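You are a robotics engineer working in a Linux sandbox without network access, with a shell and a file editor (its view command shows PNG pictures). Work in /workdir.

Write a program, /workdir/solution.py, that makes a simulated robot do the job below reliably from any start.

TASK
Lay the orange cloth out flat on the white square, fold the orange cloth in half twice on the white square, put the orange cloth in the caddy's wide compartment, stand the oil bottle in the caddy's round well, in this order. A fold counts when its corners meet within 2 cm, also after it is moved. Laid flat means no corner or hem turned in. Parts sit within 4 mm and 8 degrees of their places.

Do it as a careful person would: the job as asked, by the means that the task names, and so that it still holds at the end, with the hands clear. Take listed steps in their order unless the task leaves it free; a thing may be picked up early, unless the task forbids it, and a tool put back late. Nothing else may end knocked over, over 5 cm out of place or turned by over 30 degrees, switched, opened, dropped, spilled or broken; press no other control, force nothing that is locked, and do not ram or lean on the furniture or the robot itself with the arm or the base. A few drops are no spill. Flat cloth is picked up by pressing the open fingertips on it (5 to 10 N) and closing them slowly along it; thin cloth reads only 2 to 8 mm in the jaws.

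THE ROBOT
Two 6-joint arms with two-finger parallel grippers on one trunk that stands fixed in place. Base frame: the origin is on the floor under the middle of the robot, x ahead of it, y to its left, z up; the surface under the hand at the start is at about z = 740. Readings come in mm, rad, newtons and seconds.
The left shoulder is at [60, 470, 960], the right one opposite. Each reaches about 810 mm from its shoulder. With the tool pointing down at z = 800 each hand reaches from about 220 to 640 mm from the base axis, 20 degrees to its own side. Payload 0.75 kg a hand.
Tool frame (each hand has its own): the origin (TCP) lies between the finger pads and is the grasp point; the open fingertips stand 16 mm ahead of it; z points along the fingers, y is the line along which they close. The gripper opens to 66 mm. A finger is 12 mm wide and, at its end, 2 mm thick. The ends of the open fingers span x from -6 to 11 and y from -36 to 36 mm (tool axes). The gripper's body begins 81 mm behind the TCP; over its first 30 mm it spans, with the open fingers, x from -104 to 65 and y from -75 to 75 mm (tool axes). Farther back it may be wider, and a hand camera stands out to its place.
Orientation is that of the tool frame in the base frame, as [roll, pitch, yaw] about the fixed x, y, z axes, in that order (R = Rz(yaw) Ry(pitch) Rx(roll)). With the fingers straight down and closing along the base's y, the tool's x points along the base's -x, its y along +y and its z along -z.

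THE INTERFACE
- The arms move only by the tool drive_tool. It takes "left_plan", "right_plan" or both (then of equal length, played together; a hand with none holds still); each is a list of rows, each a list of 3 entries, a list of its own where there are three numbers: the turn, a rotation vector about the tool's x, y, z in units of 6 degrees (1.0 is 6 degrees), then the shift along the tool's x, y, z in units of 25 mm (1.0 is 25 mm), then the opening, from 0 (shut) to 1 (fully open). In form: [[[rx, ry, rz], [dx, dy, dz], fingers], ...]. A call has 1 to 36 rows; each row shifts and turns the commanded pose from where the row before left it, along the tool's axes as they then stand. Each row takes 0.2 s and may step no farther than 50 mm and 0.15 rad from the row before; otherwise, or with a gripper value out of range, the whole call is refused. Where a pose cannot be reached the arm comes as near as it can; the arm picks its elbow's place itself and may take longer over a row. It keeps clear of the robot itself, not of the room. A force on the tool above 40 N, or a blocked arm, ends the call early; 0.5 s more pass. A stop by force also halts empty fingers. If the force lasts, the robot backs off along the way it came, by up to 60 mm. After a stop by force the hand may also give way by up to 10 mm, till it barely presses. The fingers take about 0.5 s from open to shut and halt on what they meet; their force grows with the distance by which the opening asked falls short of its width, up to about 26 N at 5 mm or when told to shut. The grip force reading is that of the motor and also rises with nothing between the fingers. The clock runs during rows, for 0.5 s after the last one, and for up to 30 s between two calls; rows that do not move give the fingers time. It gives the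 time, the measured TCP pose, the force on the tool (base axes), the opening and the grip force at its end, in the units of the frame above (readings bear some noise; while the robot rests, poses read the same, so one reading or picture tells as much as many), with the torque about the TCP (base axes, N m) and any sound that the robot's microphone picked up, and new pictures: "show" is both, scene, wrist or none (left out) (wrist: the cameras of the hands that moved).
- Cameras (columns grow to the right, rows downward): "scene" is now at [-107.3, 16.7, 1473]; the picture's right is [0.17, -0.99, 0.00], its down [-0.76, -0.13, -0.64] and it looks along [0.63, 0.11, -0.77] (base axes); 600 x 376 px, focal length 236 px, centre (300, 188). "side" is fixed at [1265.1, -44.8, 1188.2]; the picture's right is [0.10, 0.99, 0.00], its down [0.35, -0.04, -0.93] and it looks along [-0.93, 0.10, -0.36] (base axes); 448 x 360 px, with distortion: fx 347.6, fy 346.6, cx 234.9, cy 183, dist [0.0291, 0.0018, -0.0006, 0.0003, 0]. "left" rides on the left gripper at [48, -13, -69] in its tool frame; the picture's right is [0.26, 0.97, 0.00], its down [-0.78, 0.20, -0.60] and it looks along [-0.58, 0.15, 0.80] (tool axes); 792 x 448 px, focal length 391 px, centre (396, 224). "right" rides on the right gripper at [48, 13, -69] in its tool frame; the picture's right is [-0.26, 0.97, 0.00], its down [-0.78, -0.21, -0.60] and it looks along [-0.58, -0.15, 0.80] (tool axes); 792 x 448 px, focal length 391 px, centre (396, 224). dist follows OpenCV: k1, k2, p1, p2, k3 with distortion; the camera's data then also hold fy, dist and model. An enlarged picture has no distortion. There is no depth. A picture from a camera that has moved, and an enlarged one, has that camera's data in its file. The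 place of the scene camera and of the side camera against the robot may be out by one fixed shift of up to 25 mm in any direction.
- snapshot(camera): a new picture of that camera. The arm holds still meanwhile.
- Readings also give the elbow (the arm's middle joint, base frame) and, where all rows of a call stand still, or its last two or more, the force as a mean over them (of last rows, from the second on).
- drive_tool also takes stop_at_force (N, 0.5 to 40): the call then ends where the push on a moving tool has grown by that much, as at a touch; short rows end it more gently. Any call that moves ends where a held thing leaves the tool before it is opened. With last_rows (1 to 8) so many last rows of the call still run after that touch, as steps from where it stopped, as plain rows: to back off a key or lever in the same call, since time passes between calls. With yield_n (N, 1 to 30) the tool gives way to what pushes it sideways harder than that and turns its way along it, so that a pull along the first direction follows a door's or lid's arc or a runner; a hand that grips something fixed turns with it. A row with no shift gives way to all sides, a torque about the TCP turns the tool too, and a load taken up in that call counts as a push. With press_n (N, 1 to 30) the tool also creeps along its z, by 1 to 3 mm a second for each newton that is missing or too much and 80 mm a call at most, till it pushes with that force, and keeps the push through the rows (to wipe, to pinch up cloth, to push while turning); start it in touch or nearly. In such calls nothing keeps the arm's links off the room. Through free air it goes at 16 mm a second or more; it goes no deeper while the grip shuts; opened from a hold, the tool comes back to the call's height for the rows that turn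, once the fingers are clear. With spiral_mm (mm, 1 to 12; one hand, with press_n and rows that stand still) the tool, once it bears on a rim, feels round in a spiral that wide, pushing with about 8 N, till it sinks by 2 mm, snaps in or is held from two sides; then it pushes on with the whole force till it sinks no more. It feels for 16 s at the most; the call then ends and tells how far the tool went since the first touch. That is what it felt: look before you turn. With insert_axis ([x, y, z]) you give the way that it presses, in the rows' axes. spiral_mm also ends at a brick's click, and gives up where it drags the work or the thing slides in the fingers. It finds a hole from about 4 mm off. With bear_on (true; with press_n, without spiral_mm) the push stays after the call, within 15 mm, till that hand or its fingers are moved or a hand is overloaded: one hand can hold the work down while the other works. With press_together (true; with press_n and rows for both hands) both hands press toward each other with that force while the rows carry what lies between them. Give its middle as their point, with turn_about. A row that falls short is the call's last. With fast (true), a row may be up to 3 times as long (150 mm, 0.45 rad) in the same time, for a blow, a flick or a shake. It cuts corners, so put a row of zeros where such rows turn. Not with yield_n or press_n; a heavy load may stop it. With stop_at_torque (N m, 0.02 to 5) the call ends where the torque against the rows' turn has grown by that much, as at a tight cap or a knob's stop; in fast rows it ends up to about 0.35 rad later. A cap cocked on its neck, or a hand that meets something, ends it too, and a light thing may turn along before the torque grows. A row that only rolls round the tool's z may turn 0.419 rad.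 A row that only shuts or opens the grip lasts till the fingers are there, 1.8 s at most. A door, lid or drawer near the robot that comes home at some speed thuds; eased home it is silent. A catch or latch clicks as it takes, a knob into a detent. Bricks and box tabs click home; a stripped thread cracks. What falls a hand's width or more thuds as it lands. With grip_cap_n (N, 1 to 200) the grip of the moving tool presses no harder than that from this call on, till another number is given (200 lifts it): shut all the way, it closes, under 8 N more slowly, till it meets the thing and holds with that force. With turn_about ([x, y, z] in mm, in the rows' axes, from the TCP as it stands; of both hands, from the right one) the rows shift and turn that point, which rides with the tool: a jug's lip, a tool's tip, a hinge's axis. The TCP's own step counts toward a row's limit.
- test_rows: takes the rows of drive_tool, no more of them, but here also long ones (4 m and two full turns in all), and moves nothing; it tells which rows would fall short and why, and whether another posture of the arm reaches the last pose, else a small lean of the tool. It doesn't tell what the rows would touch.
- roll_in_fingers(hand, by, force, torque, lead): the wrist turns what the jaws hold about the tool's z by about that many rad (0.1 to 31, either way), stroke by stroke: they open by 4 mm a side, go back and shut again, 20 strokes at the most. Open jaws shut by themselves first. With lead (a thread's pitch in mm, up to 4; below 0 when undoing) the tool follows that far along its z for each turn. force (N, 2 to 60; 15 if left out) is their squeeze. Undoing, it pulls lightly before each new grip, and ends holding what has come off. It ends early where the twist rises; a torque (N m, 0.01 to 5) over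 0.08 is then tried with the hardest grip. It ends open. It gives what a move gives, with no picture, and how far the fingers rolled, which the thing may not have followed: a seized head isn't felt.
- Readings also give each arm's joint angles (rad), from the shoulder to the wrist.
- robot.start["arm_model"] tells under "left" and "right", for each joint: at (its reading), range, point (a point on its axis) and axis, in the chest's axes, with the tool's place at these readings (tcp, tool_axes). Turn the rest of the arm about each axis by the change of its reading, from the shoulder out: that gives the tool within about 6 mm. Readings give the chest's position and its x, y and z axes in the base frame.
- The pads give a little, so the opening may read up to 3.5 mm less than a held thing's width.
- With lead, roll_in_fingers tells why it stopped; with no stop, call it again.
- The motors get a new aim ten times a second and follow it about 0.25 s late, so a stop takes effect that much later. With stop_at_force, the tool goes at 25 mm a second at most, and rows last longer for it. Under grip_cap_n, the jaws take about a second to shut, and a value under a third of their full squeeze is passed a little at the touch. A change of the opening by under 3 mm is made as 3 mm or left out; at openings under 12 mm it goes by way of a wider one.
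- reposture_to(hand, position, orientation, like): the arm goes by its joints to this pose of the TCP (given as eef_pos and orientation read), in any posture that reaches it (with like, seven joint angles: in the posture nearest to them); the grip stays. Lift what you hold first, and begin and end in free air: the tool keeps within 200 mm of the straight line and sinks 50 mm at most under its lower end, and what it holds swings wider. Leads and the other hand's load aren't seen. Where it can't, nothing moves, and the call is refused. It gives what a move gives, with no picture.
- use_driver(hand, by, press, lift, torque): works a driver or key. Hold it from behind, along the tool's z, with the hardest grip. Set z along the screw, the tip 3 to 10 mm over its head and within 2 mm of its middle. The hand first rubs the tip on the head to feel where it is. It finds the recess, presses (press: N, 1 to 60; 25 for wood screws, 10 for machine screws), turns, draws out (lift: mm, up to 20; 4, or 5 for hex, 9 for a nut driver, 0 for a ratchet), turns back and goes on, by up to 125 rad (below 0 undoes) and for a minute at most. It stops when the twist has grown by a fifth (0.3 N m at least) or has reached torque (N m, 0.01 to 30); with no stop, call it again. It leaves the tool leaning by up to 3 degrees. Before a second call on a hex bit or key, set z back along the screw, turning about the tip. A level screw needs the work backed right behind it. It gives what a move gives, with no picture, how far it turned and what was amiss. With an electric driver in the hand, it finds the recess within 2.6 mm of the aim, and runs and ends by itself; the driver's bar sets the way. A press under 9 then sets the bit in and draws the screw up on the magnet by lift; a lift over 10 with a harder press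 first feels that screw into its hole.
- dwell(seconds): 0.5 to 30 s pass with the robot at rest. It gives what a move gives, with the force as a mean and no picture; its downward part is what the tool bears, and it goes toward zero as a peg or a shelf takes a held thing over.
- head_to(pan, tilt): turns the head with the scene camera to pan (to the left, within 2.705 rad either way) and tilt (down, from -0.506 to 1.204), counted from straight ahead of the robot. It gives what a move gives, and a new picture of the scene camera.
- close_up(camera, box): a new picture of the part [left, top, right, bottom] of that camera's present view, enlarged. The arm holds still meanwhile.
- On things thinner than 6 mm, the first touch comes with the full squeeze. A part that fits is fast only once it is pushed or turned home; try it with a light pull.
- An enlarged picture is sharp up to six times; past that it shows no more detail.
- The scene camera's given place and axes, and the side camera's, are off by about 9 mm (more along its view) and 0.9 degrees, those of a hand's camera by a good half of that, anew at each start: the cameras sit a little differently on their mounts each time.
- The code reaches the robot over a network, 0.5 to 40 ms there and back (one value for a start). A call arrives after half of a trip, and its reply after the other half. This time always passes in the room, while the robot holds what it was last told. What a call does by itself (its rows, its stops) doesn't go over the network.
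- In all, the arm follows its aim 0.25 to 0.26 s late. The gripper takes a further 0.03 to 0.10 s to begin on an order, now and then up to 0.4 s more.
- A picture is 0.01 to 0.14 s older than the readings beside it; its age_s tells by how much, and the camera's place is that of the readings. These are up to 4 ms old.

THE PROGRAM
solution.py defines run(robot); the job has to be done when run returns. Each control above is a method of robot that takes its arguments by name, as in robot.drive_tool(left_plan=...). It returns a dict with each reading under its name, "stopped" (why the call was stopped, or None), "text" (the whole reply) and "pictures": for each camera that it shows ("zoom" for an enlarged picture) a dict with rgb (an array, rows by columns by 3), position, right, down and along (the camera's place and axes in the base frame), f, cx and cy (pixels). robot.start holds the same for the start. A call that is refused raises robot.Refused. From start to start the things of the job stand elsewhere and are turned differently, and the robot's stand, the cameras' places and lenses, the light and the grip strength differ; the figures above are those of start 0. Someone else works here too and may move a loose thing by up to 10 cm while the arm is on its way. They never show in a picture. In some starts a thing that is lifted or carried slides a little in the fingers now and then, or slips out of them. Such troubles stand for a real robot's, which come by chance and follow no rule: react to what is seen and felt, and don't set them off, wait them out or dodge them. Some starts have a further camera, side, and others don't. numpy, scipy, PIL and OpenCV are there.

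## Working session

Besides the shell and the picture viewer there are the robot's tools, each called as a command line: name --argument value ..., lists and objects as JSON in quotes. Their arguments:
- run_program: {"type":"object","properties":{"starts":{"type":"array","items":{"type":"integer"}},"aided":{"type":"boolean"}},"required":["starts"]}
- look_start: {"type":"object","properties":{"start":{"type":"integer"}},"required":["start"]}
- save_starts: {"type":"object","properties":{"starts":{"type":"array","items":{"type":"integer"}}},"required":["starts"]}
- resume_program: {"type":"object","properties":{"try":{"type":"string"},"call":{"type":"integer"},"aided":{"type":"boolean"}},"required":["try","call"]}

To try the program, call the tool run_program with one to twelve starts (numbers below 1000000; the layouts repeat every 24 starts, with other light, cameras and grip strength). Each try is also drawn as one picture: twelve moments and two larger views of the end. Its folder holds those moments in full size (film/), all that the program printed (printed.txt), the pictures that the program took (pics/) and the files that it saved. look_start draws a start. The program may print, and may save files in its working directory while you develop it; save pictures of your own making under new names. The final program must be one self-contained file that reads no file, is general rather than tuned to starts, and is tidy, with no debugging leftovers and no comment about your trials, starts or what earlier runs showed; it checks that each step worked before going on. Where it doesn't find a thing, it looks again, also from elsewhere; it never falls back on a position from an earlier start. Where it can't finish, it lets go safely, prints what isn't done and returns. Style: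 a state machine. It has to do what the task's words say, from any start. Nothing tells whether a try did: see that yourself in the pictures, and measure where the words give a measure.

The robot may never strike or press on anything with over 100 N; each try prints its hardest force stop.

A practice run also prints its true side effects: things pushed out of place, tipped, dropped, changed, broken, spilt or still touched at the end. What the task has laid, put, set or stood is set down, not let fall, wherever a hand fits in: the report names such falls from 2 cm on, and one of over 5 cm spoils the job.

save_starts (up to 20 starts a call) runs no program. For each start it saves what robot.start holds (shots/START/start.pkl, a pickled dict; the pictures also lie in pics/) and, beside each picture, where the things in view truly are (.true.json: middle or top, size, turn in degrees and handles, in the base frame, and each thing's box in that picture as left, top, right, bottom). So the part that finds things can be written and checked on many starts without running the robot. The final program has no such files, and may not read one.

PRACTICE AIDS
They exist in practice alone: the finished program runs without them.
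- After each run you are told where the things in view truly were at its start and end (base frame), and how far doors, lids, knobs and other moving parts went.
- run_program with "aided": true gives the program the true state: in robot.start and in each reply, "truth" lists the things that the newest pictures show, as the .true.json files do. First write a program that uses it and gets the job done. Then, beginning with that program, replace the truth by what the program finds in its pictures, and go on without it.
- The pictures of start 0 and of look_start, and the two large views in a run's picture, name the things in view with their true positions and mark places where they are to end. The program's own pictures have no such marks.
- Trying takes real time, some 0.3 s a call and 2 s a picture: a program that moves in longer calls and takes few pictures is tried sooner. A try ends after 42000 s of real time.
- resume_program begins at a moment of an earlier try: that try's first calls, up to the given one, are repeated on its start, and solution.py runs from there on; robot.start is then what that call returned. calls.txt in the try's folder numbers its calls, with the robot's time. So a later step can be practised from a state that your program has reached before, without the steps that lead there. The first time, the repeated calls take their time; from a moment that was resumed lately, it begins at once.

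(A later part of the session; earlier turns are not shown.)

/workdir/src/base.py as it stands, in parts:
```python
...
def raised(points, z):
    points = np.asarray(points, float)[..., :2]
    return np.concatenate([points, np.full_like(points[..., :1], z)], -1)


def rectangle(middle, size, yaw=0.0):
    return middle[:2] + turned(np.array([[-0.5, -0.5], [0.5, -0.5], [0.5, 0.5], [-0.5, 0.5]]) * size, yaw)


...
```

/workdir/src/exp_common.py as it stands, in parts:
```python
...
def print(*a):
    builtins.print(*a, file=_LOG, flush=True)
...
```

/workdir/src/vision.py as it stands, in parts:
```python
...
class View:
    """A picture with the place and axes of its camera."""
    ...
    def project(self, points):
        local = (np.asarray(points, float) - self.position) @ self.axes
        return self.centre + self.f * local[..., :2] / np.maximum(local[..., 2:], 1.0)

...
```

```bash
cd /workdir; cat build.sh; cat src/exp_common.py; cat src/e3.py; cat src/r6.py; cat src/r5.py
```

```text
#!/bin/sh
cd /workdir; cat src/base.py src/vision.py src/cloth.py src/job.py src/exp_common.py src/e3.py "$@" > solution.py; python3 -m py_compile solution.py

import time, pickle, builtins
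_LOG = open('log.txt', 'w')
def print(*a):
    builtins.print(*a, file=_LOG, flush=True)
T0 = time.time()
np.set_printoptions(precision=1, suppress=True, linewidth=200)
def log(A, tag):
    s = f"{tag:10s} t={A.last['time_s']:.1f} real={time.time()-T0:.0f}"
    for h in HANDS:
        s += f" | {h[0]} aim{A.aim[h][0]} got{A.read(h)[0]} F{A.force(h)} w{A.width(h)}"
    print(s)
def truth(r, name='orange cloth'):
    for t in r.get('truth') or []:
        if t['name'] == name: return t
def proj(c, P):
    d = np.asarray(P, float) - c['position']
    return np.stack([c['cx'] + c['f'] * (d @ c['right']) / (d @ c['along']), c['cy'] + c['f'] * (d @ c['down']) / (d @ c['along'])], -1)
def zoom(robot, name, cam, P, r):
    uv = proj(cam, P); k = cam['f'] * r / ((np.asarray(P) - cam['position']) @ cam['along'])
    H, W = cam['rgb'].shape[:2]
    rep = robot.close_up(camera=name, box=[int(max(0, uv[0] - k)), int(max(0, uv[1] - k)), int(min(W, uv[0] + k)), int(min(H, uv[1] + k))])
    t = truth(rep)
    if t: print('   cloth', t.get('own_corners'), t.get('lies_open'), t.get('top_z'), {k: v for k, v in t.items() if k not in ('own_corners','lies_open','top_z','name','corners')})
    return rep

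class Dev(Job):
    n = 0; pics = False
    def note(self, tag, touch=None, pic=False):
        A = self.arms
        s = f"{tag:8s} t={A.last['time_s']:.1f} real={time.time()-T0:.0f}"
        for h in (touch or HANDS):
            s += f" | {h[0]} at{A.pose(h)[0]} lag{A.pose(h)[0]-A.aim(h)[0]} F{A.force(h)} w{A.width(h)}" + (f" off{A.pose(h)[0]-touch[h]}" if isinstance(touch, dict) else '')
        print(s)
        if pic and self.pics:
            self.n += 1
            for h in (touch or HANDS):
                im = self.robot.r.snapshot(camera=h)['pictures'][h]['rgb']
                cv2.imwrite(f'w{self.n:02d}_{tag}_{h[0]}.jpg', im[..., ::-1])
    tag = ''
    def __init__(self, robot):
        super().__init__(robot); self.handler.note = self.note
    def see_cloth(self):
        o = super().see_cloth(); self.t = truth(self.robot.seen)
        self.keep(self.tag, self.view, o, self.t)
        return o
    def keep(self, tag, v, o, t):
        self.n += 1
        print('LOOK', tag, 'area %.2f' % (o.area / 9e4) if o else None, t and np.array(t['own_corners']).astype(int).tolist(), t and t['lies_open'], t and {k: x for k, x in t.items() if k not in ('own_corners','lies_open','name','corners','centre','box')})
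        pickle.dump(dict(rgb=v.rgb.astype(np.uint8), position=v.position, right=v.axes[:, 0], down=v.axes[:, 1], along=v.axes[:, 2], f=v.f, cx=v.centre[0] + .5, cy=v.centre[1] + .5, square=self.square, truth=t, hands={h: (*self.arms.pose(h), self.arms.width(h)) for h in HANDS}, dS=getattr(self, 'dS', 0)), open(f'v{self.n:02d}_{tag}.pkl', 'wb'))
        im = np.ascontiguousarray(v.rgb.astype(np.uint8)[..., ::-1])
        if o:
            cv2.polylines(im, [v.project(raised(o.points, 741.5)).round().astype(np.int32)], True, (255, 0, 0), 1)
            for p in o.tips:
                u = v.project(raised(p.place, 741.5)).astype(int); cv2.putText(im, '%d/%.1f' % (np.degrees(p.angle), p.cornerness), tuple(u), 0, .4, (0, 90, 0), 1)
        if t:
            for k, c in enumerate(t['own_corners']):
                cv2.circle(im, tuple(v.project(np.array(c) + np.r_[self.dS, 0]).astype(int)), 3, (0, 0, 255), -1)
        cv2.imwrite(f'a{self.n:02d}_{tag}.jpg', im)
    def snap(self, tag, P, r=230):
        v = self.eyes.scene(np.array([P + np.array(d) * r for d in ((1,1,0),(-1,1,0),(1,-1,0),(-1,-1,0))]))
        self.t = truth(self.robot.seen); self.keep(tag, v, None, self.t)

class Spy:
    def __init__(self, robot):
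        self.r = robot; self.start = robot.start; self.Refused = robot.Refused; self.seen = robot.start
    def __getattr__(self, name):
        def call(**k):
            r = getattr(self.r, name)(**k)
            if name == 'close_up' or r.get('pictures'): self.seen = r
            if r.get('stopped') or 'short' in r['text']: print('  STOP', name, r.get('stopped'), [l for l in r['text'].split('\n') if 'short' in l])
            for l in r['text'].split('\n'):
                if 'sound' in l or 'hear' in l or 'microphone' in l: print('  SOUND', l)
            return r
        return call

def begin(robot):
    J = Dev(Spy(robot)); A = J.arms
    print('cal', J.calibrate()); S = J.square
    J.dS = S - np.array(truth(robot.start, 'white square')['top'][:2]); print('dS', J.dS, J.square_yaw)
    print('STATE', dict(square=S.tolist(), yaw=float(J.square_yaw), dS=J.dS.tolist(), offsets={h: A.offsets[h].round(5).tolist() for h in HANDS}, mount={h: J.eyes.mount[h].round(5).tolist() for h in HANDS}, pos=J.eyes.whole.position.tolist(), axes=J.eyes.whole.axes.tolist()))
    J.var = int(round(robot.start['left_eef_pos'][0] * 10)); J.rng = np.random.default_rng(J.var)
    return J

def TC(J): return np.array(J.t['own_corners']) + np.r_[J.dS, 0]
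def step(J, state):
    J.tag = state.__name__; print('##', J.tag, J.arms.last['time_s']); return state()

def savev(J, tag, v, **k):
    pickle.dump(dict(rgb=v.rgb.astype(np.uint8), position=v.position, right=v.axes[:, 0], down=v.axes[:, 1], along=v.axes[:, 2], f=v.f, cx=v.centre[0] + .5, cy=v.centre[1] + .5, square=J.square, dS=J.dS, truth=J.robot.seen.get('truth'), hands={h: (*J.arms.pose(h), J.arms.width(h)) for h in HANDS}, **k), open(f'{tag}.pkl', 'wb'))

def run(robot):
    J = begin(robot); A = J.arms; S = J.square
    C = S + [0, 330]; B = np.array(truth(robot.start, 'brown oil bottle')['centre'])[:2] + J.dS
    A.move({'left': [(np.array([330, 60, 1050.]), attitude(-0.6), 66)], 'right': [(np.array([340, -470, 1010.]), attitude())]})
    savev(J, 'c_scene', J.eyes.scene(raised(rectangle(S + [0, 400], (480, 520)), 780)))
    savev(J, 'c_caddy', J.eyes.scene(raised(rectangle(C, (330, 280)), 770)))
    savev(J, 'c_bottle', J.eyes.scene(np.vstack([raised(rectangle(B, 90), 740), raised(rectangle(B, 90), 860)])))
    for tag, P, z, yaw in (('over', C + [-20, 60], 1050, 0), ('well', C + [100, 0], 900, 0), ('bot', B, 930, 0)):
        P = np.array([max(P[0], 300), P[1]])
        A.move({'left': [(raised(P, z), attitude(radial('left', P)), 66)]}); A.rest(['left'], show='wrist')
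        savev(J, 'w_' + tag, J.eyes.wrist('left'))
    J.park()
    g = 1.0 if S[1] > -20 else -1.0; far, near = ('left', 'right') if g > 0 else ('right', 'left')
    y = np.clip(g * 60, S[1] - 40, S[1] + 40); xf = max(S[0] - 50, 490)
    tf = next(t for t in np.arange(0, .8, .01) if extension(far, np.array([xf, y, 745]), attitude(0, t)) < 583)
    for tn, gap in ((0.75, 150), (0.75, 128), (0.6, 128), (0.45, 128)):
        P = {far: (np.array([xf, y, 0]), attitude(0, tf)), near: (np.array([xf - gap, y, 0]), attitude(0, tn))}
        if gap == 150: A.move({h: [(P[h][0] + [0, SIDE[h] * 160, 860], P[h][1], 50)] for h in HANDS})
        ok = A.move({h: [(P[h][0] + 765 * UP, P[h][1], 50)] for h in HANDS}, speed=120)
        print('GEO', tf, tn, gap, ok, [l for l in A.last['text'].split('\n') if 'hand' in l and ':' in l][:3], {h: round(extension(h, P[h][0] + 765 * UP, P[h][1])) for h in HANDS}); J.note('geo')
        savev(J, f'g_{tn}_{gap}', J.eyes.scene(np.vstack([raised(rectangle(np.array([xf - 60, y]), 250), 740), raised(rectangle(np.array([xf - 60, y]), 250), 980)])))
        if 'side' in robot.start['pictures']:
            cam = robot.start['pictures']['side']; r = zoom(robot, 'side', cam, np.array([xf - 60, y, 860]), 200); cv2.imwrite(f'side_{tn}_{gap}.jpg', r['pictures']['zoom']['rgb'][..., ::-1])
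        if not ok: break
    for h in HANDS:
        savev(J, 'w_geo_' + h, View(robot.snapshot(camera=h)['pictures'][h]))
    A.move({h: [(P[h][0] + [0, SIDE[h] * 160, 860],)] for h in HANDS})
import json
def trial(J, left, right):
    A, H, g = J.arms, J.handler, J.rng; C0 = TC(J); tips = dict(left=left, right=right)
    t = unit(left.place - right.place); n = turned(t, np.pi / 2); n *= np.sign(n @ (J.cloth.middle - left.place))
    rows = int(g.choice([3, 10])); stretch = float(g.choice([-10, 4, 18])); un = int(g.choice(2)); P = {}; R = {}
    for h in HANDS:
        along = -SIDE[h] * t; c = tips[h].place
        r = R[h] = dict(h=h, rows=rows, stretch=stretch, un=un, geo=str(g.choice(['tip', 'hem', 'norm'])), op=float(g.choice([30, 44, 58])), inset=float(g.choice([-5, 7])), shift=float(g.choice([1, 0, -1])), roll=float(g.choice([-3, 0, 3])), press=float(g.choice([3, 9])))
        u, side = dict(tip=(unit(along + n), 0 * n), hem=(along, 9 * n), norm=(n, 10 * along))[r['geo']]
        p = P[h] = Pinch(h, c + r['inset'] * u + side, u, r['op'])
        if not p.stance: return False
        p.shift, p.roll, p.press = r['shift'], np.radians(r['roll']), r['press']; r.update(tilt=p.tilt, askew=p.askew, k=int(np.argmin(np.linalg.norm(C0[:, :2] - c, axis=1))), x=c[0])
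    def note(tag, touch, pic):
        for h in HANDS:
            R[h][tag + '_w'] = A.width(h); R[h][tag + '_F'] = A.force(h)[2]; d = A.pose(h)[0] - touch[h]
            R[h][tag + '_off'] = [d[:2] @ P[h].line, d[2]]; y = A.pose(h)[1][:, 1]; R[h][tag + '_roll'] = -np.degrees(y[2]) * np.sign(y[:2] @ P[h].line)
        if tag == 'down' and g.random() < .3: J.pics = True; J.note(tag, touch, True); J.pics = False
    H.note = note; H.pinch(list(P.values()), rows); H.note = J.note
    at = {h: A.pose(h)[0][:2] for h in HANDS}
    A.move({h: [(raised(at[h] - SIDE[h] * 8 * t + 8 * n, TABLE + 55),)] for h in HANDS})
    C = np.array(truth(J.robot.snapshot(camera='scene'))['own_corners'])
    for h in HANDS: R[h].update(lift_w=A.width(h), lift_z=C[R[h]['k'], 2] - TABLE)
    goal = {h: P[h].hold() + SIDE[h] * stretch / 2 * t - 6 * n for h in HANDS}
    A.move({h: [(raised(goal[h], TABLE + 45),)] for h in HANDS})
    C = np.array(truth(J.robot.snapshot(camera='scene'))['own_corners']); span = norm(A.pose('left')[0] - A.pose('right')[0]) - norm(P['left'].hold() - P['right'].hold())
    for h in HANDS: R[h].update(str_w=A.width(h), str_z=C[R[h]['k'], 2] - TABLE, span=span)
    A.move({h: [(raised(goal[h] - 6 * n, TABLE + 10 + 9 * np.sin(P[h].tilt)),)] for h in HANDS})
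    if un:
        down = H.touch_down({h: raised(A.pose(h)[0], P[h].touch()[2]) for h in HANDS}, dict(left=4, right=4))
        A.play({h: [(down[h] - raised(P[h].line, 0) * w / 2, A.aim(h)[1], w) for w in np.linspace(12, min(66, P[h].opening + 8), 5)] + [(down[h] - raised(P[h].line, 0) * P[h].opening / 2 + 30 * UP, A.aim(h)[1], min(66, P[h].opening + 8))] for h in HANDS})
    else: H.release(HANDS)
    J.park(wide=False); J.tag = 'trial'; o = J.see_cloth(); C = TC(J)
    for h in HANDS:
        k = R[h]['k']; d = [norm(C[k] - C[(k + j) % 4]) for j in (1, 2, 3)]; d0 = [norm(C0[k] - C0[(k + j) % 4]) for j in (1, 2, 3)]
        R[h].update(end_z=C[k, 2] - TABLE, diag=d[1], diag0=d0[1], n=J.n)
        print('TRIAL', json.dumps({k: (np.round(v, 2).tolist() if not isinstance(v, str) else v) for k, v in R[h].items()}))
    return True

def run(robot):
    J = begin(robot); A = J.arms; state = J.survey; J.tag = 'start'
    while A.last['time_s'] < 235:
        if state == J.take_hem:
            C = TC(J); ok = lambda t: np.linalg.norm(C - raised(t.place, 741), axis=1).min() < 12
            ch = [c for c in J.hem_choices() if ok(c[1]) and ok(c[2]) and norm(c[1].place - c[2].place) > 283]
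            if ch and trial(J, *ch[J.rng.integers(len(ch))][1:3]): continue
        state = step(J, state)
    J.handler.release(HANDS)
```

```bash
cd /workdir; for d in runs/011_start*; do echo == $d; grep -E "GEO|geo|STOP" $d/log.txt | cut -c1-330; done; ls runs/011_start0 runs/011_start0/pics | head -70
```

```text
== runs/011_start0
GEO 0.08 0.75 150 True [] {'left': 582, 'right': 552}
geo      t=32.4 real=122 | l at[487.3  58.7 765.2] lag[-2.7 -1.3  0.2] F[-14.8  15.1   2.8] w50.0 | r at[342.9  58.2 766.6] lag[ 2.9 -1.8  1.6] F[ -3.1 -13.8   3.8] w50.0
GEO 0.08 0.75 128 True [] {'left': 582, 'right': 558}
geo      t=33.2 real=127 | l at[487.5  58.6 765.4] lag[-2.5 -1.4  0.4] F[-14.3  13.8   2.3] w50.0 | r at[363.7  59.4 767.5] lag[ 1.7 -0.6  2.5] F[ -4.6 -13.9   3.5] w50.0
GEO 0.08 0.6 128 True [] {'left': 582, 'right': 560}
geo      t=34.2 real=131 | l at[487.7  58.5 765.4] lag[-2.3 -1.5  0.4] F[-13.2  14.    1.1] w50.0 | r at[362.5  58.2 759.8] lag[ 0.5 -1.8 -5.2] F[-2.3 -8.  -1.1] w50.0
GEO 0.08 0.45 128 True [] {'left': 582, 'right': 569}
geo      t=35.1 real=135 | l at[487.8  58.5 765.4] lag[-2.2 -1.5  0.4] F[-13.7  12.5   2.8] w50.0 | r at[363.1  59.2 764.6] lag[ 1.1 -0.8 -0.4] F[ -4.9 -12.2   1.1] w50.0
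== runs/011_start10
  STOP drive_tool None ['left hand out of reach, approached as far as the arm can: row 8 (row 8: the arm would meet the other arm; short by 6.0 mm and 0.0 rad)']
GEO 0.41000000000000003 0.75 150 False ['left hand out of reach, approached as far as the arm can: row 8 (row 8: the arm would meet the other arm; short by 6.0 mm and 0.0 rad)'] {'left': 583, 'right': 560}
geo      t=32.2 real=135 | l at[548.3  61.3 758.2] lag[0. 0. 0.] F[-14.6  15.    3.5] w50.0 | r at[401.7  48.  766.2] lag[0. 0. 0.] F[ -4.7 -16.4   4.5] w49.0
== runs/011_start11
GEO 0.08 0.75 150 True [] {'left': 552, 'right': 582}
geo      t=32.0 real=120 | l at[342.8 -53.5 755.1] lag[ 2.8  6.5 -9.9] F[-3.2 14.2  3.3] w50.2 | r at[492.3 -59.3 765.3] lag[2.3 0.7 0.3] F[-15.2 -13.7   2.5] w51.5
GEO 0.08 0.75 128 True [] {'left': 558, 'right': 582}
geo      t=32.7 real=123 | l at[365.4 -49.9 753.9] lag[  3.4  10.1 -11.1] F[-3.6 12.5  4.9] w50.2 | r at[492.5 -59.7 765.4] lag[2.5 0.3 0.4] F[-15.5 -15.3   2.3] w51.5
GEO 0.08 0.6 128 True [] {'left': 560, 'right': 582}
geo      t=33.7 real=127 | l at[364.6 -50.1 748.3] lag[  2.6   9.9 -16.7] F[-3.7  9.2  1.7] w50.2 | r at[492.6 -59.6 765.5] lag[2.6 0.4 0.5] F[-15.4 -13.8   2.3] w51.5
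GEO 0.08 0.45 128 True [] {'left': 569, 'right': 582}
geo      t=34.6 real=131 | l at[365.3 -52.6 755.2] lag[ 3.3  7.4 -9.8] F[-6.1 15.2  3.5] w50.2 | r at[492.6 -59.5 765.5] lag[2.6 0.5 0.5] F[-14.4 -13.7   2.2] w51.5
== runs/011_start12
  STOP drive_tool None ['left hand out of reach, approached as far as the arm can: row 8 (row 8: the arm would meet the other arm; short by 9.0 mm and 0.0 rad)']
GEO 0.43 0.75 150 False ['left hand out of reach, approached as far as the arm can: row 8 (row 8: the arm would meet the other arm; short by 9.0 mm and 0.0 rad)'] {'left': 582, 'right': 555}
geo      t=33.3 real=123 | l at[545.2  59.2 760.8] lag[0. 0. 0.] F[-12.1  13.4   3. ] w50.2 | r at[398.9  42.9 765.5] lag[0. 0. 0.] F[ -5.2 -14.3   3.2] w48.8
== runs/011_start13
GEO 0.18 0.75 150 True [] {'left': 582, 'right': 543}
geo      t=32.9 real=136 | l at[498.   48.8 765.6] lag[-0.8  0.9  0.6] F[-15.5  16.7   2. ] w50.2 | r at[350.7  46.2 766.7] lag[ 2.  -1.7  1.7] F[ -3.3 -13.2   2.8] w48.8
GEO 0.18 0.75 128 True [] {'left': 582, 'right': 549}
geo      t=33.6 real=143 | l at[498.4  48.5 765.3] lag[-0.4  0.6  0.3] F[-14.7  15.2   2.2] w50.2 | r at[373.6  44.7 766.8] lag[ 2.8 -3.2  1.8] F[ -3.3 -11.8   5.4] w48.8
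GEO 0.18 0.6 128 True [] {'left': 582, 'right': 551}
geo      t=34.6 real=149 | l at[498.5  48.4 765.4] lag[-0.3  0.5  0.4] F[-14.4  15.1   1.6] w50.2 | r at[370.9  42.4 758. ] lag[ 0.1 -5.4 -7. ] F[-1.4 -4.6 -1.4] w48.8
GEO 0.18 0.45 128 True [] {'left': 582, 'right': 561}
geo      t=35.5 real=154 | l at[498.7  48.  765.4] lag[-0.1  0.1  0.4] F[-13.   14.2   2. ] w50.2 | r at[372.4  47.2 767. ] lag[ 1.6 -0.7  2. ] F[ -5.1 -14.6   4.1] w48.8
== runs/011_start15
GEO 0.13 0.75 150 True [] {'left': 583, 'right': 542}
geo      t=32.6 real=129 | l at[489.2  48.1 767.7] lag[-0.8 -0.1  2.7] F[-13.8  14.9   1.9] w50.5 | r at[341.5  47.1 768. ] lag[ 1.5 -1.1  3. ] F[ -3.9 -14.    4. ] w49.0
GEO 0.13 0.75 128 True [] {'left': 583, 'right': 547}
geo      t=33.4 real=133 | l at[489.8  47.7 767.3] lag[-0.2 -0.5  2.3] F[-13.2  15.1   1.6] w50.5 | r at[363.8  46.2 767.5] lag[ 1.8 -2.1  2.5] F[ -4.4 -13.5   4.5] w49.0
GEO 0.13 0.6 128 True [] {'left': 583, 'right': 549}
geo      t=34.5 real=138 | l at[489.7  47.8 767.5] lag[-0.3 -0.4  2.5] F[-13.8  14.7   1.3] w50.5 | r at[361.2  47.  761.1] lag[-0.8 -1.2 -3.9] F[-1.8 -3.6 -0.3] w49.0
GEO 0.13 0.45 128 True [] {'left': 583, 'right': 558}
geo      t=35.4 real=142 | l at[489.8  47.7 767.6] lag[-0.2 -0.5  2.6] F[-13.2  13.1   0.9] w50.5 | r at[362.1  46.5 762.6] lag[ 0.1 -1.8 -2.4] F[ -5.4 -13.2   0.5] w49.0
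== runs/011_start17
GEO 0.09 0.75 150 True [] {'left': 583, 'right': 549}
geo      t=34.2 real=149 | l at[486.8  54.6 765.4] lag[-3.2 -2.1  0.4] F[-14.4  15.1   3. ] w50.2 | r at[341.6  56.7 767.9] lag[1.6 0.  2.9] F[ -3.  -13.2   5.1] w51.8
GEO 0.09 0.75 128 True [] {'left': 583, 'right': 555}
geo      t=35.0 real=157 | l at[487.   54.5 764.6] lag[-3.  -2.2 -0.4] F[-14.3  14.8   2. ] w50.2 | r at[363.4  55.7 768.3] lag[ 1.4 -0.9  3.3] F[ -3.3 -13.9   3.9] w51.8
GEO 0.09 0.6 128 True [] {'left': 583, 'right': 557}
geo      t=36.0 real=161 | l at[487.   54.5 764.6] lag[-3.  -2.2 -0.4] F[-13.9  13.5   2. ] w50.2 | r at[361.8  53.2 758.1] lag[-0.2 -3.4 -6.9] F[-2.9 -6.7 -0.8] w51.8
GEO 0.09 0.45 128 True [] {'left': 583, 'right': 566}
geo      t=37.0 real=166 | l at[487.1  54.4 764.6] lag[-2.9 -2.3 -0.4] F[-13.1  13.    1.4] w50.2 | r at[363.1  54.8 761.9] lag[ 1.1 -1.8 -3.1] F[ -4.8 -11.3   1. ] w51.8
== runs/011_start2
GEO 0.1 0.75 150 True [] {'left': 583, 'right': 554}
geo      t=32.8 real=121 | l at[495.6  59.4 766.9] lag[-0.4 -0.6  1.9] F[-13.8  14.    1.5] w50.6 | r at[350.   57.1 765.7] lag[ 4.  -2.9  0.7] F[ -3.3 -15.5   3.7] w49.9
GEO 0.1 0.75 128 True [] {'left': 583, 'right': 559}
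geo      t=33.6 real=126 | l at[495.8  59.3 766.9] lag[-0.2 -0.7  1.9] F[-12.6  14.3   2.8] w50.6 | r at[371.8  55.7 765.6] lag[ 3.7 -4.3  0.6] F[ -3.8 -14.9   4.5] w49.9
GEO 0.1 0.6 128 True [] {'left': 583, 'right': 562}
geo      t=34.6 real=129 | l at[495.9  59.3 766.9] lag[-0.1 -0.7  1.9] F[-12.2  13.    1.7] w50.6 | r at[370.8  56.2 760.6] lag[ 2.8 -3.8 -4.4] F[ -2.7 -11.3   1.1] w49.9
GEO 0.1 0.45 128 True [] {'left': 583, 'right': 572}
geo      t=35.5 real=133 | l at[495.9  59.3 766.9] lag[-0.1 -0.7  1.9] F[-12.1  12.1   1.2] w50.6 | r at[370.9  58.2 765.6] lag[ 2.9 -1.8  0.6] F[ -7.1 -16.9   2.7] w49.9
== runs/011_start21
GEO 0.11 0.75 150 True [] {'left': 583, 'right': 545}
geo      t=31.8 real=137 | l at[488.7  49.2 768.1] lag[-1.3 -3.2  3.1] F[-6.9  6.   2.9] w49.6 | r at[340.   50.8 766.2] lag[-0.  -1.6  1.2] F[ -3.  -12.5   3.9] w49.6
GEO 0.11 0.75 128 True [] {'left': 583, 'right': 551}
geo      t=32.7 real=142 | l at[488.9  49.  768. ] lag[-1.1 -3.4  3. ] F[-3.6  2.9  1.8] w49.6 | r at[362.9  49.8 767.7] lag[ 0.9 -2.6  2.7] F[ -3.8 -13.3   4.4] w49.6
GEO 0.11 0.6 128 True [] {'left': 583, 'right': 553}
geo      t=33.6 real=148 | l at[488.9  49.  767.9] lag[-1.1 -3.4  2.9] F[-2.8  3.2  3.2] w49.6 | r at[362.6  49.5 760.8] lag[ 0.6 -2.9 -4.2] F[-2.3 -7.5 -0.4] w49.6
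GEO 0.11 0.45 128 True [] {'left': 583, 'right': 562}
geo      t=34.6 real=154 | l at[488.9  49.  767.8] lag[-1.1 -3.4  2.8] F[-2.8  3.9  2.7] w49.6 | r at[363.1  51.9 765.7] lag[ 1.1 -0.5  0.7] F[ -4.  -12.6   2.3] w49.6
== runs/011_start4
GEO 0.13 0.75 150 True [] {'left': 582, 'right': 542}
geo      t=32.9 real=126 | l at[490.1  46.4 766.6] lag[ 0.1 -2.7  1.6] F[-12.   13.9   1.3] w50.0 | r at[340.5  46.3 767.9] lag[ 0.5 -2.7  2.9] F[ -1.8 -11.8   3. ] w49.0
GEO 0.13 0.75 128 True [] {'left': 582, 'right': 548}
geo      t=33.7 real=130 | l at[490.7  46.5 766.3] lag[ 0.7 -2.5  1.3] F[-14.   15.3   2. ] w50.0 | r at[364.1  45.5 768.1] lag[ 2.1 -3.5  3.1] F[ -3.9 -13.4   4.8] w49.0
GEO 0.13 0.6 128 True [] {'left': 582, 'right': 550}
geo      t=34.7 real=135 | l at[490.8  46.4 766.3] lag[ 0.8 -2.6  1.3] F[-13.9  14.1   2.1] w50.0 | r at[363.4  43.4 759.8] lag[ 1.4 -5.6 -5.2] F[-2.7 -6.6 -0.6] w49.0
GEO 0.13 0.45 128 True [] {'left': 582, 'right': 559}
geo      t=35.8 real=139 | l at[490.9  46.4 766.3] lag[ 0.9 -2.6  1.3] F[-12.5  12.6   1.3] w50.0 | r at[363.1  47.5 766. ] lag[ 1.1 -1.5  1. ] F[ -4.8 -11.5   2.2] w49.0
== runs/011_start5
GEO 0.03 0.75 150 True [] {'left': 583, 'right': 562}
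geo      t=34.7 real=145 | l at[488.7  69.4 765.8] lag[-1.3 -0.7  0.8] F[-13.9  13.1   1.6] w50.5 | r at[342.   68.7 767.7] lag[ 2.  -1.4  2.7] F[ -3.1 -15.7   4.3] w51.2
GEO 0.03 0.75 128 True [] {'left': 583, 'right': 567}
geo      t=35.5 real=151 | l at[489.5  68.9 765.9] lag[-0.5 -1.2  0.9] F[-13.5  13.8   2.8] w50.5 | r at[364.   68.2 768. ] lag[ 2.  -1.9  3. ] F[ -5.1 -13.5   4.4] w51.2
GEO 0.03 0.6 128 True [] {'left': 583, 'right': 570}
geo      t=36.5 real=156 | l at[489.6  68.8 765.9] lag[-0.4 -1.3  0.9] F[-15.1  13.7   2.2] w50.5 | r at[362.8  70.4 766.2] lag[0.8 0.3 1.2] F[ -3.8 -16.5   2.1] w51.2
GEO 0.03 0.45 128 True [] {'left': 583, 'right': 579}
geo      t=37.5 real=161 | l at[489.6  68.8 765.9] lag[-0.4 -1.3  0.9] F[-12.7  12.3   1.6] w50.5 | r at[363.4  70.  768.2] lag[ 1.4 -0.2  3.2] F[ -6.  -18.5   2.9] w51.2
== runs/011_start8
GEO 0.14 0.75 150 True [] {'left': 582, 'right': 541}
geo      t=33.4 real=139 | l at[487.9  44.2 768.8] lag[-2.1 -3.1  3.8] F[-13.6  14.6   2.5] w50.2 | r at[343.7  44.3 765.9] lag[ 3.7 -3.   0.9] F[ -3.4 -12.6   3.9] w48.8
GEO 0.14 0.75 128 True [] {'left': 582, 'right': 546}
geo      t=34.3 real=146 | l at[487.9  44.2 768.7] lag[-2.1 -3.1  3.7] F[-6.   5.9  1.9] w50.2 | r at[365.4  42.4 765.8] lag[ 3.4 -4.8  0.8] F[ -3.1 -11.3   4.5] w48.8
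GEO 0.14 0.6 128 True [] {'left': 582, 'right': 548}
geo      t=35.4 real=152 | l at[488.   44.2 768.7] lag[-2.  -3.1  3.7] F[-5.7  5.3  2.6] w50.2 | r at[363.9  42.2 758. ] lag[ 1.9 -5.1 -7. ] F[-2.5 -6.2 -0.3] w48.8
GEO 0.14 0.45 128 True [] {'left': 582, 'right': 558}
geo      t=36.5 real=158 | l at[488.1  44.2 768.6] lag[-1.9 -3.1  3.6] F[-4.5  5.4  1.9] w50.2 | r at[365.2  45.3 765.2] lag[ 3.2 -1.9  0.2] F[ -5.6 -14.3   2.2] w48.8
runs/011_start0:
c_bottle.pkl
c_caddy.pkl
c_scene.pkl
calls.txt
film
film.png
g_0.45_128.pkl
g_0.6_128.pkl
g_0.75_128.pkl
g_0.75_150.pkl
log.txt
pics
printed.txt
side_0.45_128.jpg
side_0.6_128.jpg
side_0.75_128.jpg
side_0.75_150.jpg
solution.py
w_bot.pkl
w_geo_left.pkl
w_geo_right.pkl
w_over.pkl
w_well.pkl

runs/011_start0/pics:
000_left.json
000_left.png
000_right.json
000_right.png
000_scene.json
000_scene.png
000_side.json
000_side.png
002_scene.json
002_scene.png
003_zoom.json
003_zoom.png
004_zoom.json
004_zoom.png
006_left.json
006_left.png
006_right.json
006_right.png
009_left.json
009_left.png
009_right.json
009_right.png
011_left.json
011_left.png
011_right.json
011_right.png
013_left.json
013_left.png
013_right.json
013_right.png
016_zoom.json
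016_zoom.png
017_zoom.json
017_zoom.png
018_zoom.json
018_zoom.png
021_left.json
021_left.png
023_left.json
023_left.png
025_left.json
025_left.png
031_zoom.json
031_zoom.png
```

```bash
cd /workdir; cat vz.py mont.py; python3 mont.py 4 500 runs/011_start0/side_*.jpg runs/011_start10/side*.jpg runs/011_start13/side_0.45* runs/011_start11/side_0.45* 2>&1 | tail -1
```

```text
import sys,pickle,cv2,numpy as np
ims=[]
for f in sys.argv[2:]:
    d=pickle.load(open(f,'rb')); im=cv2.resize(d['rgb'][...,::-1],None,fx=1.5,fy=1.5,interpolation=cv2.INTER_CUBIC)
    cv2.putText(im,f[5:],(3,14),0,.5,(0,255,255),1); ims.append(im)
c=int(sys.argv[1]); h=max(i.shape[0] for i in ims); w=max(i.shape[1] for i in ims)
W=np.zeros((h*((len(ims)+c-1)//c),w*c,3),np.uint8)
for k,i in enumerate(ims): W[k//c*h:k//c*h+i.shape[0],k%c*w:k%c*w+i.shape[1]]=i
cv2.imwrite('pics/m.png',W)
import sys,glob
from PIL import Image,ImageDraw
def mont(files,out,cols=3,w=600,h=None):
    ims=[Image.open(f).convert('RGB') for f in files]
    ims=[i.resize((w,int(i.height*w/i.width))) for i in ims]
    h=max(i.height for i in ims)
    W=Image.new('RGB',(w*cols,h*((len(ims)+cols-1)//cols)))
    for k,(i,f) in enumerate(zip(ims,files)):
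        ImageDraw.Draw(i).text((3,3),'/'.join(f.split('/')[-3:]),fill=(255,255,0))
        W.paste(i,((k%cols)*w,(k//cols)*h))
    W.save(out)
if __name__=='__main__':
    mont(sys.argv[3:],'/workdir/pics/m.png',int(sys.argv[1]),int(sys.argv[2]))
```

View /workdir/pics/m.png

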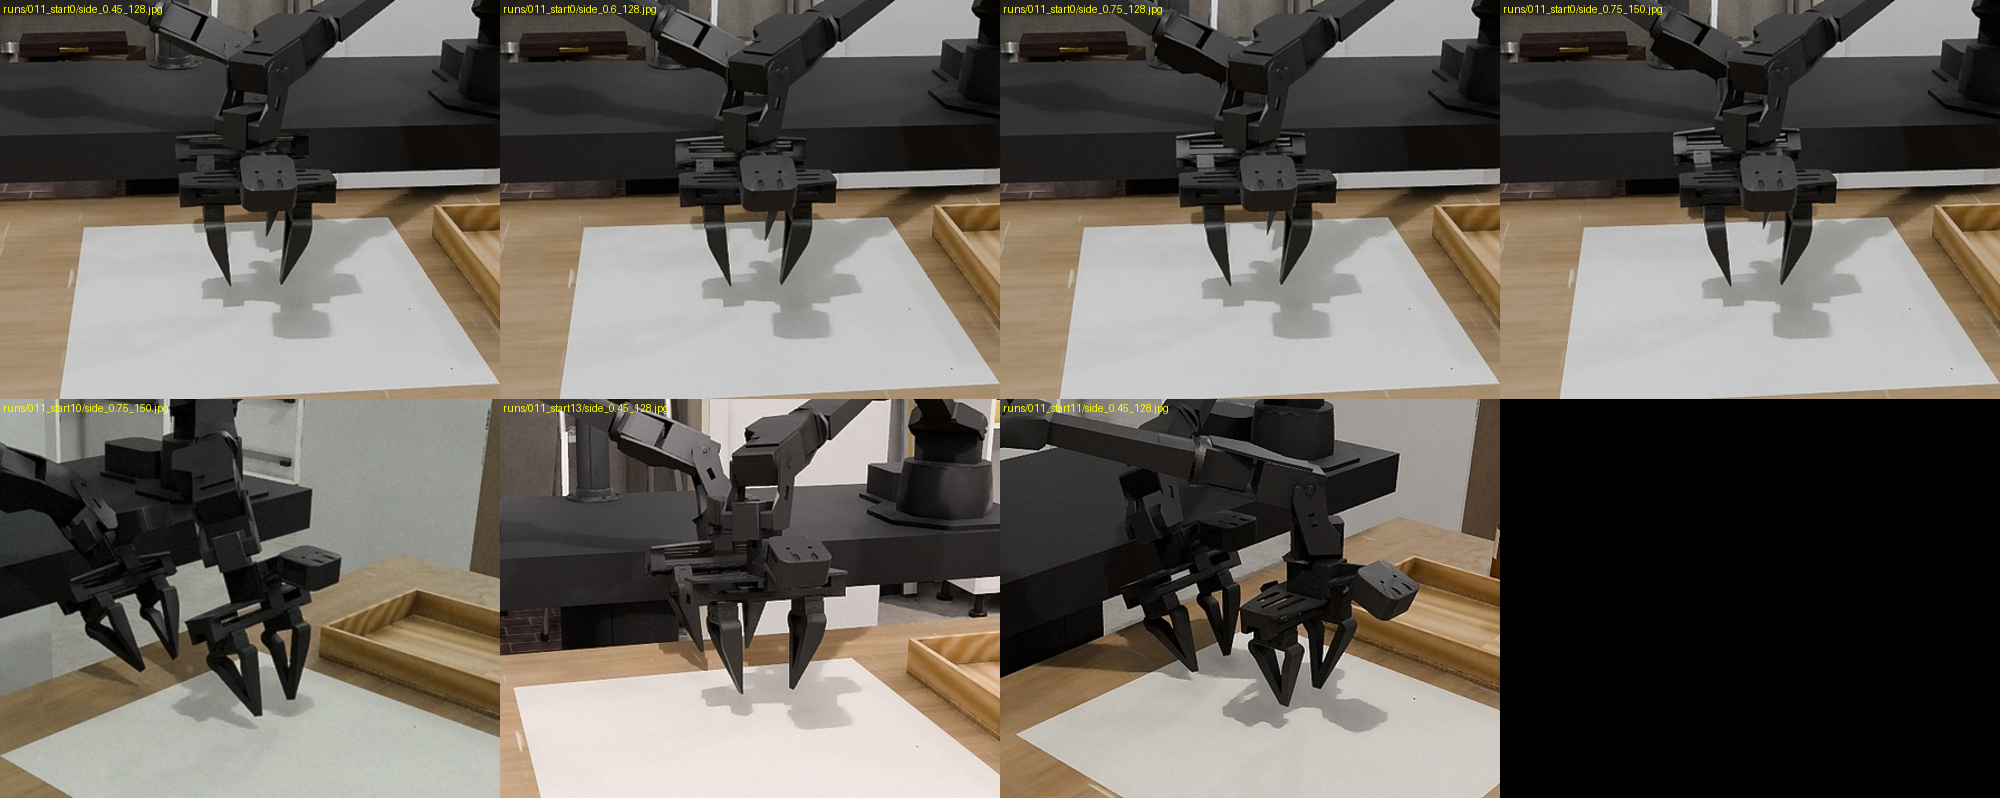

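```bash
cd /workdir; python3 - <<'E'
import pickle,cv2,numpy as np
ims=[]
for s in (0,10,8):
  for t in ('c_scene','c_caddy','c_bottle','w_over','w_well','w_bot'):
    d=pickle.load(open(f'runs/011_start{s}/{t}.pkl','rb')); im=d['rgb'][...,::-1]
    k=min(640/im.shape[1],400/im.shape[0]); im=cv2.resize(im,None,fx=k,fy=k); c=np.zeros((400,640,3),np.uint8); c[:im.shape[0],:im.shape[1]]=im
    cv2.putText(c,f'{s} {t}',(3,14),0,.5,(0,255,255),1); ims.append(c)
cv2.imwrite('pics/m.png',np.vstack([np.hstack(ims[k:k+3]) for k in range(0,12,3)]))
d=pickle.load(open(f'runs/011_start0/c_scene.pkl','rb'))
for t in d['truth']: print(t)
E
```

```text
{'name': 'orange cloth', 'centre': [434.0, -340.0, 761.0], 'corners': [[334.0, -350.0, 742.0], [384.0, -446.0, 742.0], [504.0, -318.0, 761.0], [456.0, -250.0, 741.0]], 'top_z': 795.0, 'own_corners': [[487.0, -353.0, 741.0], [456.0, -250.0, 741.0], [454.0, -362.0, 773.0], [384.0, -446.0, 742.0]], 'lies_open': 0.22}
{'name': 'white square', 'top': [450.0, 60.0, 740.0], 'size': [380.0, 380.0], 'yaw': -90.0}
{'name': "caddy's wide compartment", 'top': [425.0, 390.0, 746.0], 'size': [190.0, 196.0], 'yaw': -90.0}
{'name': 'brown oil bottle', 'centre': [402.0, 564.0, 797.0], 'size': [40.0, 40.0, 114.0], 'yaw': -81.0, 'tilt': 0, 'foot_top_z': [740.0, 854.0]}
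```

View /workdir/pics/m.png

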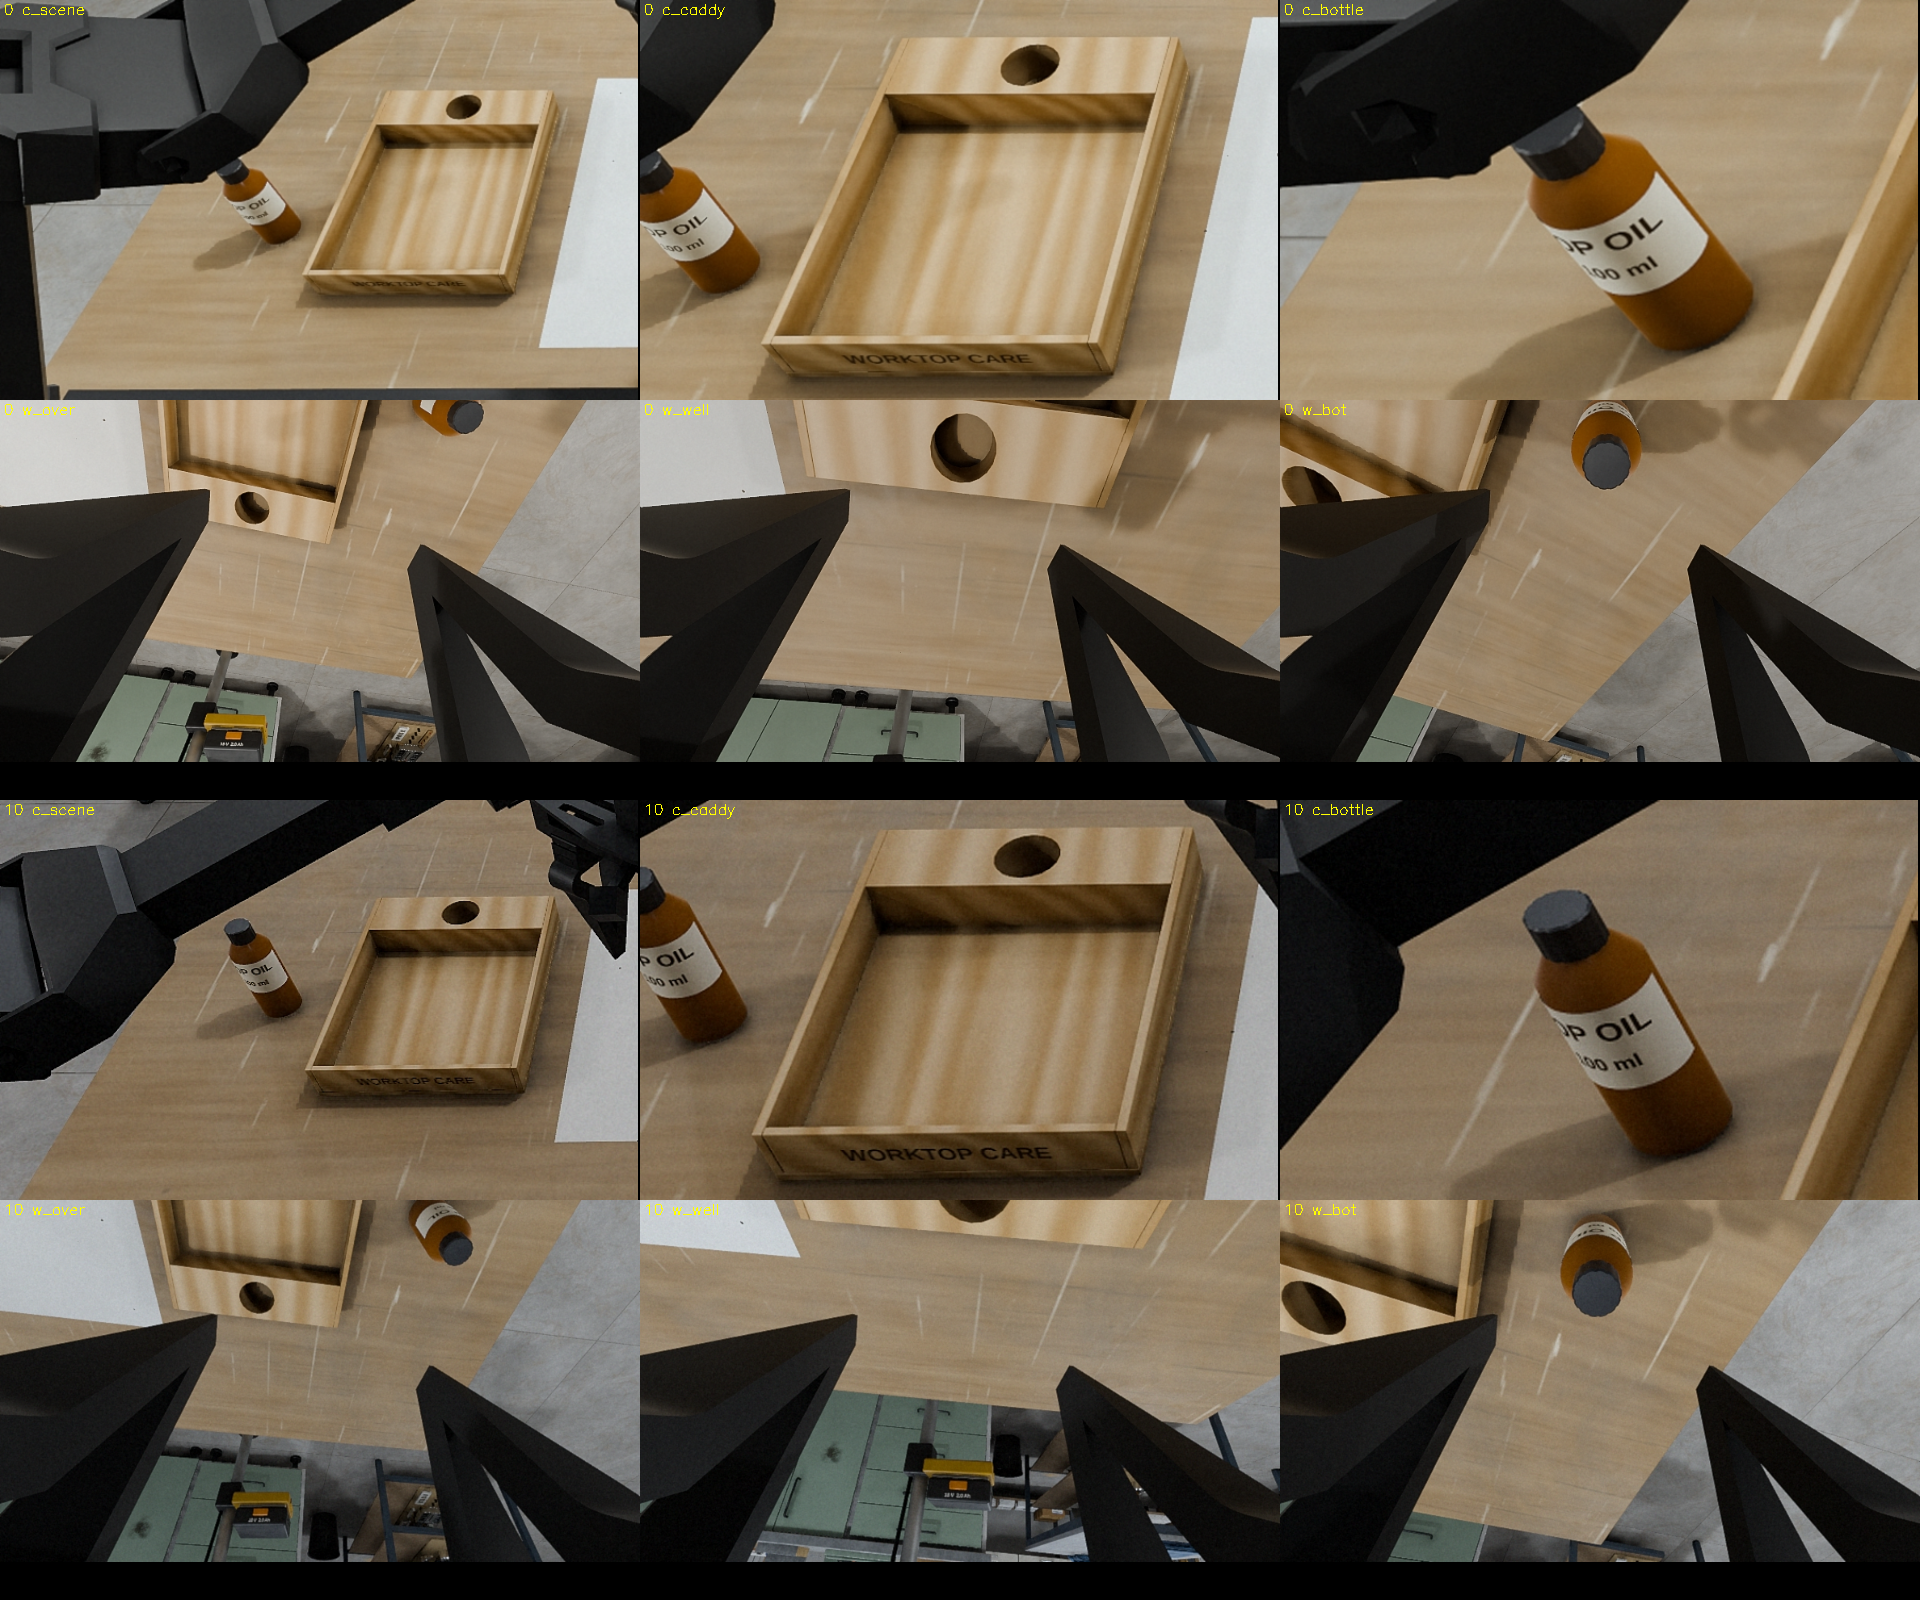

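```bash
cd /workdir; cat > lib.py <<'E'
import pickle,glob,sys
exec(open('/workdir/src/base.py').read()+open('/workdir/src/vision.py').read()+open('/workdir/src/cloth.py').read())
np.set_printoptions(precision=1,suppress=True,linewidth=200)
def load(f):
    d=pickle.load(open(f,'rb')); return View(d),d
def rect(v,c,size,z,k=2.0):
    g=np.stack(np.meshgrid(np.arange(size[0]/2,-size[0]/2,-1/k),np.arange(size[1]/2,-size[1]/2,-1/k),indexing='ij'),-1)+c
    p=v.project(raised(g,z)).astype(np.float32)
    return cv2.remap(v.rgb,p[...,0],p[...,1],cv2.INTER_LINEAR).astype(np.uint8)[...,::-1].copy()
def sheet(ims,c,out='/workdir/pics/m.png'):
    h=max(i.shape[0] for i in ims); w=max(i.shape[1] for i in ims)
    W=np.zeros((h*((len(ims)+c-1)//c),w*c,3),np.uint8)
    for k,i in enumerate(ims): W[k//c*h:k//c*h+i.shape[0],k%c*w:k%c*w+i.shape[1]]=i
    cv2.imwrite(out,W)
def tru(d,name):
    return next((t for t in d['truth'] or [] if name in t['name']),None)
E
python3 - <<'E'
from lib import *
ims=[]
for s in (0,10,8,11):
  for t in ('c_caddy','w_over','w_well'):
    v,d=load(f'runs/011_start{s}/{t}.pkl'); C=d['square']+[0,330]
    im=rect(v,C,(300,260),780,1.6)
    P=lambda x,y:(int((130-y)*1.6),int((150-x)*1.6))
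    cv2.rectangle(im,P(130,102),P(-130,-102),(255,0,0),1); cv2.circle(im,P(100,0),int(22*1.6),(0,0,255),1)
    cv2.putText(im,f'{s} {t}',(3,14),0,.5,(0,255,255),1); ims.append(im)
sheet(ims,6)
v,d=load(f'runs/011_start0/w_well.pkl'); print(d['truth'])
E
```

```text
[{'name': 'orange cloth', 'centre': [434.0, -340.0, 761.0], 'corners': [[334.0, -350.0, 742.0], [384.0, -446.0, 742.0], [504.0, -318.0, 761.0], [456.0, -250.0, 741.0]], 'top_z': 795.0, 'own_corners': [[487.0, -353.0, 741.0], [456.0, -250.0, 741.0], [454.0, -362.0, 773.0], [384.0, -446.0, 742.0]], 'lies_open': 0.22}, {'name': 'white square', 'top': [450.0, 60.0, 740.0], 'size': [380.0, 380.0], 'yaw': -90.0}, {'name': "caddy's wide compartment", 'top': [425.0, 390.0, 746.0], 'size': [190.0, 196.0], 'yaw': -90.0}, {'name': 'brown oil bottle', 'centre': [402.0, 564.0, 797.0], 'size': [40.0, 40.0, 114.0], 'yaw': -81.0, 'tilt': 0, 'foot_top_z': [740.0, 854.0]}, {'name': 'wooden care caddy', 'centre': [450.0, 390.0, 760.0], 'size': [204.0, 260.0, 40.0], 'yaw': -90.0, 'tilt': 0, 'foot_top_z': [740.0, 780.0]}]
```

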